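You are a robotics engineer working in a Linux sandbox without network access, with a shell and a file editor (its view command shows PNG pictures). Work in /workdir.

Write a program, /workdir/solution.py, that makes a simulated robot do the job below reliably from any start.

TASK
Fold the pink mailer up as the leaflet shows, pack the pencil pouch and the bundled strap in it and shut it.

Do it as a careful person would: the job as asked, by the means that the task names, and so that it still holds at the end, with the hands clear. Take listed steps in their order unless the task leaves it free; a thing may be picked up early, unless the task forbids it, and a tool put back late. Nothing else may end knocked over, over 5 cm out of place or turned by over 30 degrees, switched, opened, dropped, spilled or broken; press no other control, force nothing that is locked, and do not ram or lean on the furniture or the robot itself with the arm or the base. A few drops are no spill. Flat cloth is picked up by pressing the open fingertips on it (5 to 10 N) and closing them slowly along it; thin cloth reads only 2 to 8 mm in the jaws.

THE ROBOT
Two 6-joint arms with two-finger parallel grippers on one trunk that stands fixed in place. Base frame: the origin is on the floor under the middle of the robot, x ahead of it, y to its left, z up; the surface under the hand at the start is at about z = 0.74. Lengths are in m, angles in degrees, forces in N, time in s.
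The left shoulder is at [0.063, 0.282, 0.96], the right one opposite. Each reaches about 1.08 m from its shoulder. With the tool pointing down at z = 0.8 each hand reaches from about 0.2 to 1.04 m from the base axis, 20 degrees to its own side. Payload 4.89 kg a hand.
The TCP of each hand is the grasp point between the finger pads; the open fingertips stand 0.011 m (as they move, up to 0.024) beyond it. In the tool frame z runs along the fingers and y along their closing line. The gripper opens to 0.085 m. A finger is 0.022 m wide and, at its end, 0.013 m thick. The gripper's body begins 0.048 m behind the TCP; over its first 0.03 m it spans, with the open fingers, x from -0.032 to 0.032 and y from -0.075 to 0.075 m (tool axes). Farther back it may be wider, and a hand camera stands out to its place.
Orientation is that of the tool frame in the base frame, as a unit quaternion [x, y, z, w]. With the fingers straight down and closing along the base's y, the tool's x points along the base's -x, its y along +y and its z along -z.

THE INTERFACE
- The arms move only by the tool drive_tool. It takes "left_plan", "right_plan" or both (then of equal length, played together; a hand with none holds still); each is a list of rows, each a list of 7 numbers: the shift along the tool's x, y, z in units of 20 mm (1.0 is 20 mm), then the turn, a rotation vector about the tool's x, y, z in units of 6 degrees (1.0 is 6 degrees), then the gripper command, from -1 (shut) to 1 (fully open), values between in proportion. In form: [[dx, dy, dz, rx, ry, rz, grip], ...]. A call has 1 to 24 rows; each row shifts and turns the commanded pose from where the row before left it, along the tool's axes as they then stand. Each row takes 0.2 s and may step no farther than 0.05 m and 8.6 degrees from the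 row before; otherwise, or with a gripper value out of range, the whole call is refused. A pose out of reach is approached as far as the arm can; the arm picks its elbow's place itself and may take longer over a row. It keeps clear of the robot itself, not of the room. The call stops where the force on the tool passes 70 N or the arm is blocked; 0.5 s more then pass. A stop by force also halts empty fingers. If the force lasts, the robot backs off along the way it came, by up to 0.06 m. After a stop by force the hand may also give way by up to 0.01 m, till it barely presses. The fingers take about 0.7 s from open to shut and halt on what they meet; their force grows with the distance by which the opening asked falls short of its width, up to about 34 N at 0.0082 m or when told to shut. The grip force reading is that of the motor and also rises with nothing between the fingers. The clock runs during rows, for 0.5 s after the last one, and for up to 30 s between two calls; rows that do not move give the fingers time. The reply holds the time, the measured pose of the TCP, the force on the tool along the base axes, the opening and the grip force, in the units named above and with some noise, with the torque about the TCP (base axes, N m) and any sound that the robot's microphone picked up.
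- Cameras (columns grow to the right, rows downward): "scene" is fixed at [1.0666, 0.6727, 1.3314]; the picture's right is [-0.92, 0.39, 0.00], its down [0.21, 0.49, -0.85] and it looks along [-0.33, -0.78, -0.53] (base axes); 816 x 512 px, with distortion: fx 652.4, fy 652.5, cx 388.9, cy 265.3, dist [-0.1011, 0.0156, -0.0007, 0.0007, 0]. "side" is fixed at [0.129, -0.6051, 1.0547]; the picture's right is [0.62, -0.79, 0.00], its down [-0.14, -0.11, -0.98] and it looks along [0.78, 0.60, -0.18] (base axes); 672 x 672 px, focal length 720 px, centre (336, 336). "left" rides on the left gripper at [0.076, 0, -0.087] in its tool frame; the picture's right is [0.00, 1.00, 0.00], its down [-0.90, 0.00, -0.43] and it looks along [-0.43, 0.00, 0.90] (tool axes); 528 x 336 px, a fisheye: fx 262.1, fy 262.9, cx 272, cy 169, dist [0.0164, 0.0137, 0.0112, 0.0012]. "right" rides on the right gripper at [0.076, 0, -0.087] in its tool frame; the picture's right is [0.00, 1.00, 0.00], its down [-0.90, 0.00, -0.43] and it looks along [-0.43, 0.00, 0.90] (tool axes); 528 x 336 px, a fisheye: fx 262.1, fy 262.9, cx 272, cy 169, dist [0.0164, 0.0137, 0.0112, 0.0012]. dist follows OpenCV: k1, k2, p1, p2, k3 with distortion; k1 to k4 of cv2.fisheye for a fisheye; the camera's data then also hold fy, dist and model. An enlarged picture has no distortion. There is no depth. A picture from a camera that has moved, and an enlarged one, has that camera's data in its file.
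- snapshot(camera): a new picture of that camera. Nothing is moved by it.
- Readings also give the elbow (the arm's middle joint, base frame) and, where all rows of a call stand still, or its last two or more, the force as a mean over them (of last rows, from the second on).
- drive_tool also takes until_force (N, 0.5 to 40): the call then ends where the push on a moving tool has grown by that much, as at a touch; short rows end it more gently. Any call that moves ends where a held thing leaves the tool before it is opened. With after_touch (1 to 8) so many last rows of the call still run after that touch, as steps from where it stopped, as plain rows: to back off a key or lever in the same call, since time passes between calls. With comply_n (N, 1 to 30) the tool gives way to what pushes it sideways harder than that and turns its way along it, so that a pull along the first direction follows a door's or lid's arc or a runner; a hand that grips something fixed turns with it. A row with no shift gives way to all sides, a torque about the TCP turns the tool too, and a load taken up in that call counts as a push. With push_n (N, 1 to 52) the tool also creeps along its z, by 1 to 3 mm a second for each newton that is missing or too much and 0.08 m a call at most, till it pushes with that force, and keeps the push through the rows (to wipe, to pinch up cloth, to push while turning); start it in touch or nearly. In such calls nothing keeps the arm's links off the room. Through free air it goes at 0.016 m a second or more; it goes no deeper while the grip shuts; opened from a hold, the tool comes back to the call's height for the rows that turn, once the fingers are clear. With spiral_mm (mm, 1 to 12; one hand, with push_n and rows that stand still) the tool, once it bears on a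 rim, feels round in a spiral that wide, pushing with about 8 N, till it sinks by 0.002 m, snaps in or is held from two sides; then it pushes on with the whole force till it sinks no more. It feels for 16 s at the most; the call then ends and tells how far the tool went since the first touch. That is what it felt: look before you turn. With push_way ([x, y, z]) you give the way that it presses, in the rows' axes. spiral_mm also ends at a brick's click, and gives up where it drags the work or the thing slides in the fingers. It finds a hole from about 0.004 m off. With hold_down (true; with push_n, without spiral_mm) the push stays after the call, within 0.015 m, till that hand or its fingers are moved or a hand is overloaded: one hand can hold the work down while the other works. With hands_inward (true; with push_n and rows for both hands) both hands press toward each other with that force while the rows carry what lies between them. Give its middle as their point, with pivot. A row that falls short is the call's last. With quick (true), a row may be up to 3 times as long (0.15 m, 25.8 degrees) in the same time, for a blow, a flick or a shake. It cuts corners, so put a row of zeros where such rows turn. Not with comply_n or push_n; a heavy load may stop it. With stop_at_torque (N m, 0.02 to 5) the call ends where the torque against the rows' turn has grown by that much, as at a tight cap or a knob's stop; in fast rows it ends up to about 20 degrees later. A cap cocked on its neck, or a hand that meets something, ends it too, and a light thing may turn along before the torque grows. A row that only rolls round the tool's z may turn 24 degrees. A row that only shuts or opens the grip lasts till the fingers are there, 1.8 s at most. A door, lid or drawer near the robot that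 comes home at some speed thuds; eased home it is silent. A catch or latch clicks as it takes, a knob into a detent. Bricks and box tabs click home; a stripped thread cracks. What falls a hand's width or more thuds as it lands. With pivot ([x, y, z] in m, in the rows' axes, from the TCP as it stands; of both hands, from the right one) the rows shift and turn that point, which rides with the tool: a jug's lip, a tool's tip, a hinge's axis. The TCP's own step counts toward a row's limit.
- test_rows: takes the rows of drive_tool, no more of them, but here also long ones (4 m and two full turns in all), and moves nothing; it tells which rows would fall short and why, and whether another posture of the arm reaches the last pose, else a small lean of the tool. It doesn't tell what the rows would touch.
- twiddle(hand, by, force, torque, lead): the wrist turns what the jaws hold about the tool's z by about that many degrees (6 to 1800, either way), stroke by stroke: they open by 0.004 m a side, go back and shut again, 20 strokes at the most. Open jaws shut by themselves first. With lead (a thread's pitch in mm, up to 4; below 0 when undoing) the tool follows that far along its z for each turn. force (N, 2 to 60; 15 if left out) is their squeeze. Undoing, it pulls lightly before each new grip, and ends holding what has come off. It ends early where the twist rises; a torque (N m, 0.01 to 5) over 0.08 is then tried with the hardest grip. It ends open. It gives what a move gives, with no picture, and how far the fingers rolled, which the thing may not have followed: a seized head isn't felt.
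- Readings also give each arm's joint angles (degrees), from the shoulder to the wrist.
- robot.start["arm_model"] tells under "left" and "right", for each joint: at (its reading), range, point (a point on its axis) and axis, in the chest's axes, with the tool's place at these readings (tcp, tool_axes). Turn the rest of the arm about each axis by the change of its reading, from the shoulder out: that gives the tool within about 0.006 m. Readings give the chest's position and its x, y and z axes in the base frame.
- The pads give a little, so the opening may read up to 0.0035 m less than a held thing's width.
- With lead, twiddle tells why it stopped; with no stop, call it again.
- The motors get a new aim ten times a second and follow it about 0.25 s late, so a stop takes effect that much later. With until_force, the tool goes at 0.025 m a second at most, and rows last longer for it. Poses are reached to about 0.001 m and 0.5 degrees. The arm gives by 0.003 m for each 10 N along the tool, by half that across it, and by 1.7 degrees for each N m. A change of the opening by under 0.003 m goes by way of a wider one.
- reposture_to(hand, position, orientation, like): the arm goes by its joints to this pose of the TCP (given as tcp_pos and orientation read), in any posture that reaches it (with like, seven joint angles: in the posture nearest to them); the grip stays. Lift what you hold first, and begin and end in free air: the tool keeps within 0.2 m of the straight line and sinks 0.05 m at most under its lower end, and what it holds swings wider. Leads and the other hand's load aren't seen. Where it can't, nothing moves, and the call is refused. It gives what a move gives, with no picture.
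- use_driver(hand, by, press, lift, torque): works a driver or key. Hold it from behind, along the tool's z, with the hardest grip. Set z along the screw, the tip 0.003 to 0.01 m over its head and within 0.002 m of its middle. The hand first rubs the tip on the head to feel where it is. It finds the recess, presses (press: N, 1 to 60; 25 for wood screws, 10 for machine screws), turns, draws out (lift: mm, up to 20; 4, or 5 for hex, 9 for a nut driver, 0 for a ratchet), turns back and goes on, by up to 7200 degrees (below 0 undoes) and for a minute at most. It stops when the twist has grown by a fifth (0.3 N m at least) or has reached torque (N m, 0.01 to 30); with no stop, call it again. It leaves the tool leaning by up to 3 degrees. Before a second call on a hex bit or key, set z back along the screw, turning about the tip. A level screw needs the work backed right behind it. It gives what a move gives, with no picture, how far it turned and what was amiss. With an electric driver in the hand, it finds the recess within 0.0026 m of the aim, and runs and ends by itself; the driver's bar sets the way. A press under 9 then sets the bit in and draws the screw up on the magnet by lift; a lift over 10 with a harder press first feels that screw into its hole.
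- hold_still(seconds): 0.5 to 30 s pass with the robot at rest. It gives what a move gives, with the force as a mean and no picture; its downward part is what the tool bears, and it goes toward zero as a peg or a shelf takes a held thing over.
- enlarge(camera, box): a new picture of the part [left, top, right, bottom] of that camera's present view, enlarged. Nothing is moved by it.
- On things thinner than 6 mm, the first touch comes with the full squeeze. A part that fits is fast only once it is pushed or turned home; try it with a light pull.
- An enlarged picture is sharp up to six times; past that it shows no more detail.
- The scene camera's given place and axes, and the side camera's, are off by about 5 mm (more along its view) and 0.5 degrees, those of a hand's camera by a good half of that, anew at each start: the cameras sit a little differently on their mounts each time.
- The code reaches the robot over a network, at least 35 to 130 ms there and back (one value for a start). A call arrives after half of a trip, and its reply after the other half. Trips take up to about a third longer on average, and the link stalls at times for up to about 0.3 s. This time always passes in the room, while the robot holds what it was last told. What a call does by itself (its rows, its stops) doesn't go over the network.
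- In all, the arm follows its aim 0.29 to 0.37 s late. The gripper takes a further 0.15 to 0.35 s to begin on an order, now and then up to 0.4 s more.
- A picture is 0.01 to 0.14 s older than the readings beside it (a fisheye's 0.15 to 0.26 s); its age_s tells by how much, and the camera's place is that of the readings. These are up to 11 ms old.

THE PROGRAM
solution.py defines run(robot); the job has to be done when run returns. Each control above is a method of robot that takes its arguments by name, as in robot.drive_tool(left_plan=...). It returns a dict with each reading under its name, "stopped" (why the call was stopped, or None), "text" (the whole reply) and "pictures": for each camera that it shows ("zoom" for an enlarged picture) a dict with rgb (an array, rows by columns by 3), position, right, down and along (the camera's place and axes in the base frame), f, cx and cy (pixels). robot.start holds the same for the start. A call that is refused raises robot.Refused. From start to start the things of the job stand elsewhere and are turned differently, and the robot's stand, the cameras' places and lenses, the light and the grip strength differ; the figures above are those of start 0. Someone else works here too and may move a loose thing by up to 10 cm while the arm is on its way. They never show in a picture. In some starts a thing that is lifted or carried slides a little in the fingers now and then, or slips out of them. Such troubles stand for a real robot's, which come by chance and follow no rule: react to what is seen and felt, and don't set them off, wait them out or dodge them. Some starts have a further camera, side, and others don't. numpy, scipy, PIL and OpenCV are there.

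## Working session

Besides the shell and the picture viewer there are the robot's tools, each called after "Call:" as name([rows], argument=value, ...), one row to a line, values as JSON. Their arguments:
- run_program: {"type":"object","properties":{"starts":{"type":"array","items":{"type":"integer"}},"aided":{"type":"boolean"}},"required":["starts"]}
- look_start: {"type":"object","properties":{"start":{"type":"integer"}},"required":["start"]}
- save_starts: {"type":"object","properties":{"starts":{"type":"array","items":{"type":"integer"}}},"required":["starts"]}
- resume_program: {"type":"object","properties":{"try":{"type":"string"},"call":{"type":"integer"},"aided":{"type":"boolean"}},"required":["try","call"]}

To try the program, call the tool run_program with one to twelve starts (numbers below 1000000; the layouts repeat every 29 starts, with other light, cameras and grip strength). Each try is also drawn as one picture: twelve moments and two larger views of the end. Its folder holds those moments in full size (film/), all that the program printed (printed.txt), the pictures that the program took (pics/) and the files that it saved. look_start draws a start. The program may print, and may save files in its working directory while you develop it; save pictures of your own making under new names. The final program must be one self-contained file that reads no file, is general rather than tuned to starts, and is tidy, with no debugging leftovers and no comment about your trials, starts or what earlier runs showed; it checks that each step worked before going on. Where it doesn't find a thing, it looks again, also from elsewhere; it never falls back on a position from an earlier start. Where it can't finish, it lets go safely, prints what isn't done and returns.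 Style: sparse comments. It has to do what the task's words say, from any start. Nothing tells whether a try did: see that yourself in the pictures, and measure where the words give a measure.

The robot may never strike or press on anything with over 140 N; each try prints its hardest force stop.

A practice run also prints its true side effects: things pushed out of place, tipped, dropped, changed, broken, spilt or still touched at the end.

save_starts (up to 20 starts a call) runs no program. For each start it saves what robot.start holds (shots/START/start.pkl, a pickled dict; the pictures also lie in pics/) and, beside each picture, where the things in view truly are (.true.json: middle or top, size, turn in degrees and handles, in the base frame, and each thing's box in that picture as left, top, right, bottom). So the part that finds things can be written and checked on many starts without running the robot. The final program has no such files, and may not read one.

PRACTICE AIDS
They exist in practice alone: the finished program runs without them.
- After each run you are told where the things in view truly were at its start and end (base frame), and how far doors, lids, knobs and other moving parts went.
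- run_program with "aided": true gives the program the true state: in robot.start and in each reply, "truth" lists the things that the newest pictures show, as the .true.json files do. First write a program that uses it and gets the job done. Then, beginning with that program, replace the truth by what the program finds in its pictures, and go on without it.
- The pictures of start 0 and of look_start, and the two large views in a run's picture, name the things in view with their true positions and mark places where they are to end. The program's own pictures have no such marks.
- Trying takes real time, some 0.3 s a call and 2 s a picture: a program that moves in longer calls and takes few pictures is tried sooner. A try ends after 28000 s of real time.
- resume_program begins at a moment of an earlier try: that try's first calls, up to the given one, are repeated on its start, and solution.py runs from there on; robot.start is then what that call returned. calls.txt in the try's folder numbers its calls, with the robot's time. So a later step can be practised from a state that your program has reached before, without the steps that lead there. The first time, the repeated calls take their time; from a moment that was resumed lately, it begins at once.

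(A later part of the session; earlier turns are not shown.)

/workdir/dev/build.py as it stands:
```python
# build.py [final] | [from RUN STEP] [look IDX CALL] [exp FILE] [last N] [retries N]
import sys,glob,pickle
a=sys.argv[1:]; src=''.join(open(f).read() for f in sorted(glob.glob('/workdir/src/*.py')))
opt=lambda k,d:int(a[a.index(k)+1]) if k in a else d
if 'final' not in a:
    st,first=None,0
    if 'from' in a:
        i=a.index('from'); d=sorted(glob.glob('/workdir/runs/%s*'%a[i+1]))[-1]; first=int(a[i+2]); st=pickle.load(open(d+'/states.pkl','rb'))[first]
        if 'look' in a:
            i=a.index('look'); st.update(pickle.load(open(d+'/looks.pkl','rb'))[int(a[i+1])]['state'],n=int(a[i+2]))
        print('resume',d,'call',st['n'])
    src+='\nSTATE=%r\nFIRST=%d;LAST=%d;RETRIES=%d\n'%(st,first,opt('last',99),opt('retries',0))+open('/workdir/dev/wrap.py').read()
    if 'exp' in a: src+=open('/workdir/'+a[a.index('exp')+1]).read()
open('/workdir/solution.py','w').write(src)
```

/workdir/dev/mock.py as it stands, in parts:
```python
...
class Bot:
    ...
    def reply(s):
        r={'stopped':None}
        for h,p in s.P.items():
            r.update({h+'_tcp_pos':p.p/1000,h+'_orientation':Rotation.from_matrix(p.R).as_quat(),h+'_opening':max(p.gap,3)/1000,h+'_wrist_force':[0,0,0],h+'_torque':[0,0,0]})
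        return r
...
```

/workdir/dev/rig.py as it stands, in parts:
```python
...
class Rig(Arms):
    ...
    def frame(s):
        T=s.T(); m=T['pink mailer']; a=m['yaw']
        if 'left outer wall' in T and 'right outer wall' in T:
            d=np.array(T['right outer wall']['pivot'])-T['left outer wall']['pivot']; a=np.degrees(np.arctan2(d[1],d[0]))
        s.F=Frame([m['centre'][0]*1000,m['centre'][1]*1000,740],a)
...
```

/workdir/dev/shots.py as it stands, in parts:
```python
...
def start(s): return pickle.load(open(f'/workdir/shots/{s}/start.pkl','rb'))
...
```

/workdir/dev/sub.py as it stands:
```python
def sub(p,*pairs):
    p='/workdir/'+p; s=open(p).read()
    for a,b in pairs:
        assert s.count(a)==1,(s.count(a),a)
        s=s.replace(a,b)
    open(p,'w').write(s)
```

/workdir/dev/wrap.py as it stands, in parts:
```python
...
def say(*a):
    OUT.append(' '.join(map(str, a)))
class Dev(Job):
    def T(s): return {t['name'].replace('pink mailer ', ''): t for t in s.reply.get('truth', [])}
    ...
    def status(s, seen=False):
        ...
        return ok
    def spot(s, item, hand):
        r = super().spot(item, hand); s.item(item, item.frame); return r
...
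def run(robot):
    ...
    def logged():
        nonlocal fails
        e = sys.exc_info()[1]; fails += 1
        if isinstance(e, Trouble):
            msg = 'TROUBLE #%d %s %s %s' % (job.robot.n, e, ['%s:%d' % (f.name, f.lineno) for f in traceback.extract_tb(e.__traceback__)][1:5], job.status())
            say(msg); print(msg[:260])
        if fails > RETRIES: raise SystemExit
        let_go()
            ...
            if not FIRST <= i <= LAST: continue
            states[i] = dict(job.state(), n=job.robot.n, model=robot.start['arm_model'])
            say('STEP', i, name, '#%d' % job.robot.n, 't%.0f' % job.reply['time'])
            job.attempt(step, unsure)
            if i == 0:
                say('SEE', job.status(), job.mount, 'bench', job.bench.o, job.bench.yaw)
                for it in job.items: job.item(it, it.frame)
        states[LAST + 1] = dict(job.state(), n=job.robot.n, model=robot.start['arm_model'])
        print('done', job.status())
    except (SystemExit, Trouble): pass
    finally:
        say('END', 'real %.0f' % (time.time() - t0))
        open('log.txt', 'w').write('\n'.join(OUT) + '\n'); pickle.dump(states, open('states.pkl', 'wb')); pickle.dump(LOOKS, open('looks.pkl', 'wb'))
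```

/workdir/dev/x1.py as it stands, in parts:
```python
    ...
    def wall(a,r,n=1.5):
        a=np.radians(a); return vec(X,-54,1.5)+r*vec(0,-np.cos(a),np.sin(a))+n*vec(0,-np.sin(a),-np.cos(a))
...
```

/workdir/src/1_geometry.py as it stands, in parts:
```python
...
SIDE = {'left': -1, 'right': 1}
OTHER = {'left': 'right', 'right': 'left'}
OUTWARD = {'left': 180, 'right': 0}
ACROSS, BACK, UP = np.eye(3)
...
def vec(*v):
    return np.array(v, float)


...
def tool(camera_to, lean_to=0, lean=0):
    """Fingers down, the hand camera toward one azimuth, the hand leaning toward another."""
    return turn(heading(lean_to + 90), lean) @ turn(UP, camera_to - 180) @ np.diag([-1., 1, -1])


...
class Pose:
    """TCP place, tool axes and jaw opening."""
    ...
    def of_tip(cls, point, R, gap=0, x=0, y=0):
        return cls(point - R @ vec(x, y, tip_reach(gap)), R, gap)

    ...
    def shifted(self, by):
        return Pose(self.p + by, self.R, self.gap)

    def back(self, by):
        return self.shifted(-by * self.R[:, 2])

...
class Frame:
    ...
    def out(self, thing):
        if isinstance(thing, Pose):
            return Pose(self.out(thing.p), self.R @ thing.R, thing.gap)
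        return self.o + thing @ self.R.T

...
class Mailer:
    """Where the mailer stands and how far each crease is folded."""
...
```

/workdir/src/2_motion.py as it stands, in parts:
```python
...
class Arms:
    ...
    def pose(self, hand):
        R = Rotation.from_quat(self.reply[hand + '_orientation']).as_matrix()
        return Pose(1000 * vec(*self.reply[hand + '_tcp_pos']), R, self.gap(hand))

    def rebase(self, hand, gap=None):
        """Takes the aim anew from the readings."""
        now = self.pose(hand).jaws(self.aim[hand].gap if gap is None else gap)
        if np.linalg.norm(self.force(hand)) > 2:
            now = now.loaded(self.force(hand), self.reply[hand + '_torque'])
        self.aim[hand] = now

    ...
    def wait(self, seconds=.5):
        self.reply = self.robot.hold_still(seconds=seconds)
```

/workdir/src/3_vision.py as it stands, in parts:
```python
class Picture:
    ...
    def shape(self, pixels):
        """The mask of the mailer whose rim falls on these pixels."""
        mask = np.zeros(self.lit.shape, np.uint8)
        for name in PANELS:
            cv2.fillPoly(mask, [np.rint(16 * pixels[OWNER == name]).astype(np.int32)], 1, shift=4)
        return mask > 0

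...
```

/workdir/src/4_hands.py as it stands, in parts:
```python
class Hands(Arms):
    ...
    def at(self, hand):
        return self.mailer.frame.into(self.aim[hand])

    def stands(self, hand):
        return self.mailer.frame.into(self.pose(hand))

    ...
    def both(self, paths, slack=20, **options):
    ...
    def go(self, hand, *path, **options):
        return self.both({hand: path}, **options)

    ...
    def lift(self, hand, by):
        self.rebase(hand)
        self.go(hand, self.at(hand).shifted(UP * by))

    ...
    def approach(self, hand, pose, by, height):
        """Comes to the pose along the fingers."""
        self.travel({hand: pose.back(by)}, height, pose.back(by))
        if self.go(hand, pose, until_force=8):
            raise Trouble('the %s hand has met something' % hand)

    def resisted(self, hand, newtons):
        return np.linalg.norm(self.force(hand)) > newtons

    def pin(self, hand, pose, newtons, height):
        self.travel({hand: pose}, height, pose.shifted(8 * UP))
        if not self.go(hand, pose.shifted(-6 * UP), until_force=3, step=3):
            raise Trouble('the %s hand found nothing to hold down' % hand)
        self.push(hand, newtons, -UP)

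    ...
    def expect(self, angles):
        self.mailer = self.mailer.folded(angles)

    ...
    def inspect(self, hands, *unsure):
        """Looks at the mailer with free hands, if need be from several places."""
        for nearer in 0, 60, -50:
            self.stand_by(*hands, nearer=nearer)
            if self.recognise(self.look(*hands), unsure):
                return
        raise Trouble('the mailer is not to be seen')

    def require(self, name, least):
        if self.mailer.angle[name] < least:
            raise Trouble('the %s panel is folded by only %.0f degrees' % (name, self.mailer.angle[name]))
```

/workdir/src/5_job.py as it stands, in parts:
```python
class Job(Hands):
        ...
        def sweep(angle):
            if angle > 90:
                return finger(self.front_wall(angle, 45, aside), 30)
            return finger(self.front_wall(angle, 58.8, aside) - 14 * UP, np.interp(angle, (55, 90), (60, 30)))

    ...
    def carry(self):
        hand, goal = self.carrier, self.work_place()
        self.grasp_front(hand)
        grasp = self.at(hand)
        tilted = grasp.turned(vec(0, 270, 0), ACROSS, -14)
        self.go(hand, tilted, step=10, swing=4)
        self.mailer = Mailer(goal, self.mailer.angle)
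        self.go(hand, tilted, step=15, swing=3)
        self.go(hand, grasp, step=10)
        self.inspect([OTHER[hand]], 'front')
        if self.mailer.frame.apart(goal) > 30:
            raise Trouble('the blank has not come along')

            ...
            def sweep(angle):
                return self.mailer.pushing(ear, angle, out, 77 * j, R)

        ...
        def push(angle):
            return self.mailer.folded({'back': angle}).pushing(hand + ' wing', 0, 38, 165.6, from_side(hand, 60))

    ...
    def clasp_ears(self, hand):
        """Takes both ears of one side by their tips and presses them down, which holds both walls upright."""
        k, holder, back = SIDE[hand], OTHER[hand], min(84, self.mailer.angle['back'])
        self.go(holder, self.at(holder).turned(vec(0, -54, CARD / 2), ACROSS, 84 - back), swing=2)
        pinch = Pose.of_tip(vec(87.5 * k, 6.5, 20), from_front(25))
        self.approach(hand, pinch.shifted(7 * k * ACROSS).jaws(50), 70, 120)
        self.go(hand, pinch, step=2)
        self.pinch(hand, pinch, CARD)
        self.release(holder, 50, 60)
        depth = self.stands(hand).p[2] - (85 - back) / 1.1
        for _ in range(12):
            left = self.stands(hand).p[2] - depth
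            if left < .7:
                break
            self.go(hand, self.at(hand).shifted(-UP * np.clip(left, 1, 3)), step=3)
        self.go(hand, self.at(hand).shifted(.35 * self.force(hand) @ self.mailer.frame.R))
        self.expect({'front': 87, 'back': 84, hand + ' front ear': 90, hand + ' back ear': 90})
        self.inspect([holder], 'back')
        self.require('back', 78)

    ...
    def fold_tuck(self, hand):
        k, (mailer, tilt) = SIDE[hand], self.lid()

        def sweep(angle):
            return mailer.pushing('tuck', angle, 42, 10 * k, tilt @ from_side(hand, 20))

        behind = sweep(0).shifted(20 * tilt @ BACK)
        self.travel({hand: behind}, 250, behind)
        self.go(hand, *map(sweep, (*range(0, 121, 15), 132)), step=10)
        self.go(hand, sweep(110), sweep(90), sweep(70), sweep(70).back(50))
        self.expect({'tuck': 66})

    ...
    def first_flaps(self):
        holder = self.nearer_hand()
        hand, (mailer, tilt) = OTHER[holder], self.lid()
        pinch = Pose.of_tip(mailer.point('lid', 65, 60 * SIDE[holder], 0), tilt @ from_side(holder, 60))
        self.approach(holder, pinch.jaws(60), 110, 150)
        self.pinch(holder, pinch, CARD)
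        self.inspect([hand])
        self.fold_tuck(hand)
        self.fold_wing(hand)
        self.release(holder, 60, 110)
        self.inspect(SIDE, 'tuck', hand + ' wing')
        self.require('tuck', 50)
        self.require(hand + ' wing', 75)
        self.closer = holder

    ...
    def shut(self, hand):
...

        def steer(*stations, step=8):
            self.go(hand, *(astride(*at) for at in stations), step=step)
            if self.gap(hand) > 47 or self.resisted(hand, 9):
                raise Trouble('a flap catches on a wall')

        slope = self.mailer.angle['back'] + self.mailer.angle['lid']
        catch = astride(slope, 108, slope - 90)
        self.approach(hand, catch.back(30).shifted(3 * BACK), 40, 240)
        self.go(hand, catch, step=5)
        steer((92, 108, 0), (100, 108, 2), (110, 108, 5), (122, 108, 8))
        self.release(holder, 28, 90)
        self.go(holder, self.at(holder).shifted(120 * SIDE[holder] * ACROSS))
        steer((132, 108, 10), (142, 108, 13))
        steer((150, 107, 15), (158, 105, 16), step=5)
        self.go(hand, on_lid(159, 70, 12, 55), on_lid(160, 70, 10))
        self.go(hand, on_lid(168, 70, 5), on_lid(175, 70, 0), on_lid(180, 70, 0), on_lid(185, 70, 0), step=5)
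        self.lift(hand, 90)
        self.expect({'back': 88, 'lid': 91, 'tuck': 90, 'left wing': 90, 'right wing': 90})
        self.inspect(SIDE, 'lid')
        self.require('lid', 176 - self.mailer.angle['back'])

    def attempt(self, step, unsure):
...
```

```bash
cd /workdir
python - <<'E'
import sys; sys.path.insert(0,'dev')
from sub import sub
sub('src/5_job.py',
("""        self.go(hand, tilted, step=10, swing=4)
        self.mailer = Mailer(goal, self.mailer.angle)
        self.go(hand, tilted, step=15, swing=3)
""","""        self.go(hand, tilted, step=10, swing=4)
        beside = self.at(OTHER[hand])
        self.mailer = Mailer(goal, self.mailer.angle)
        self.both({hand: [tilted], OTHER[hand]: [beside]}, step=15, swing=3)
"""),
("ACROSS, 84 - back), swing=2)","ACROSS, 86 - back), swing=2)"),
("(85 - back) / 1.1","(88 - back) / 1.1"),
("for _ in range(12):\n            left","for _ in range(14):\n            left"),
("self.expect({'front': 87, 'back': 84, hand","self.expect({'front': 87, 'back': 87, hand"),
("(*range(0, 121, 15), 132)), step=10)\n        self.go(hand, sweep(110), sweep(90), sweep(70), sweep(70).back(50))\n        self.expect({'tuck': 66})",
 "(*range(0, 106, 15), 117)), step=10)\n        self.go(hand, sweep(100), sweep(80), sweep(62), sweep(62).back(50))\n        self.expect({'tuck': 60})"),
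("catch.back(30).shifted(3 * BACK), 40","catch.back(30).shifted(5 * BACK), 40"),
("""        self.expect({'back': 88, 'lid': 91, 'tuck': 90, 'left wing': 90, 'right wing': 90})
        self.inspect(SIDE, 'lid')
        self.require('lid', 176 - self.mailer.angle['back'])
""","""        self.expect({'back': 89, 'lid': 90, 'tuck': 90, 'left wing': 90, 'right wing': 90})
        self.press_home(hand)

    def press_home(self, hand):
        \"\"\"The shut fingers press on the lid and draw it forward, which sets the tuck flap hard against the front wall.\"\"\"
        self.pin(hand, Pose.of_tip(vec(0, -22, 59), tool(OUTWARD[hand])), 12, 110)
        self.push(hand, 14, -UP, self.at(hand).shifted(-8 * BACK), step=2)
        self.rebase(hand)
        self.go(hand, self.at(hand).shifted(14 * UP), step=3)
        self.lift(hand, 70)
        self.inspect(SIDE, 'lid')
        self.require('lid', 176 - self.mailer.angle['back'])
"""),
("self.require('tuck', 50)","self.require('tuck', 45)"))
sub('src/4_hands.py',
("""        if self.go(hand, pose, until_force=8):
""","""        if self.go(hand, pose, until_force=8) and np.linalg.norm(self.stands(hand).p - pose.p) > 7:
"""))
sub('dev/wrap.py',
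("""            say(msg); print(msg[:260])
""","""            say(msg); print(msg[:260]); say('TEXT', job.reply.get('text', '')[:300].replace('\\n', ' ')); job.photos()
"""),
("""    def spot(s, item, hand):""","""    def photos(s):
        from PIL import Image
        ims = [s.robot.snapshot(camera=c)['pictures'][c]['rgb'] for c in SIDE]
        for c in 'scene', 'side':
            d = s.robot.start['pictures'].get(c)
            if d:
                v = np.array([d['right'], d['down'], d['along']]) @ (s.mailer.frame.out(vec(0, 0, 70)) / 1000 - d['position']); u, w = v[:2] / v[2] * d['f'] + (d['cx'], d['cy']); r = .2 * d['f'] / v[2]
                H, W = d['rgb'].shape[:2]; box = [int(max(0, u - r)), int(max(0, w - r * .64)), int(min(W, u + r)), int(min(H, w + r * .64))]
                try: ims.append(s.robot.enlarge(camera=c, box=box)['pictures']['zoom']['rgb'])
                except Exception as e: say('nozoom', e)
        M = Image.new('RGB', (1320, 840))
        for i, im in enumerate(ims): M.paste(Image.fromarray(im).resize((660, 420)), (i % 2 * 660, i // 2 * 420))
        M.save('x_%d.png' % s.robot.n)
    def spot(s, item, hand):"""),
("""        print('done', job.status())""","""        job.wait(20); T = job.T(); print('done', job.status(), 'wing z', [T[n]['centre'][2] for n in T if 'wing' in n])"""))
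E
cat > tmp/e.py <<'E'
def approach(s,hand,pose,by,height):
    Job.approach(s,hand,pose,by,height)
    if s.resisted(hand,4) or s.reply['stopped']: say('TOUCH', s.reply['text'][:200]); s.photos()
Dev.approach=approach
E
python dev/mock.py 1 10 14 16 arms 2>&1 | grep -vE "J[0-9]" | cut -c1-170; python dev/build.py retries 0 exp tmp/e.py
```

```text
1 at [524. -28.] -74 right [('left', 0), ('right', 0)] calls 247 t463
     g the right wall | arms 2 (('link', 'link'), ['raise_side:998'])
     ng the left wall | arms 13 (('cam', 'cam'), ['roll_side:1010'])
     acking the pouch | left box 2 ('fol', ['pack:1152'])
10 at [546. -49.] -74 right [('left', 0), ('right', 0)] calls 248 t463
     g the right wall | arms 2 (('link', 'link'), ['raise_side:998'])
     ng the left wall | arms 13 (('cam', 'cam'), ['roll_side:1010'])
     acking the pouch | left box 2 ('fol', ['pack:1152'])
14 at [538. -42.] -74 right [('left', 0), ('right', 12)] calls 250 t474
     g the right wall | arms 2 (('link', 'link'), ['raise_side:998'])
     ng the left wall | arms 13 (('cam', 'cam'), ['roll_side:1010'])
     acking the pouch | left box 2 ('fol', ['pack:1152'])
16 at [524. -28.] -74 right [('left', 0), ('right', 12)] calls 247 t461
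     g the right wall | arms 2 (('link', 'link'), ['raise_side:998'])
     ng the left wall | arms 13 (('cam', 'cam'), ['roll_side:1010'])
     acking the pouch | left box 2 ('fol', ['pack:1152'])
```

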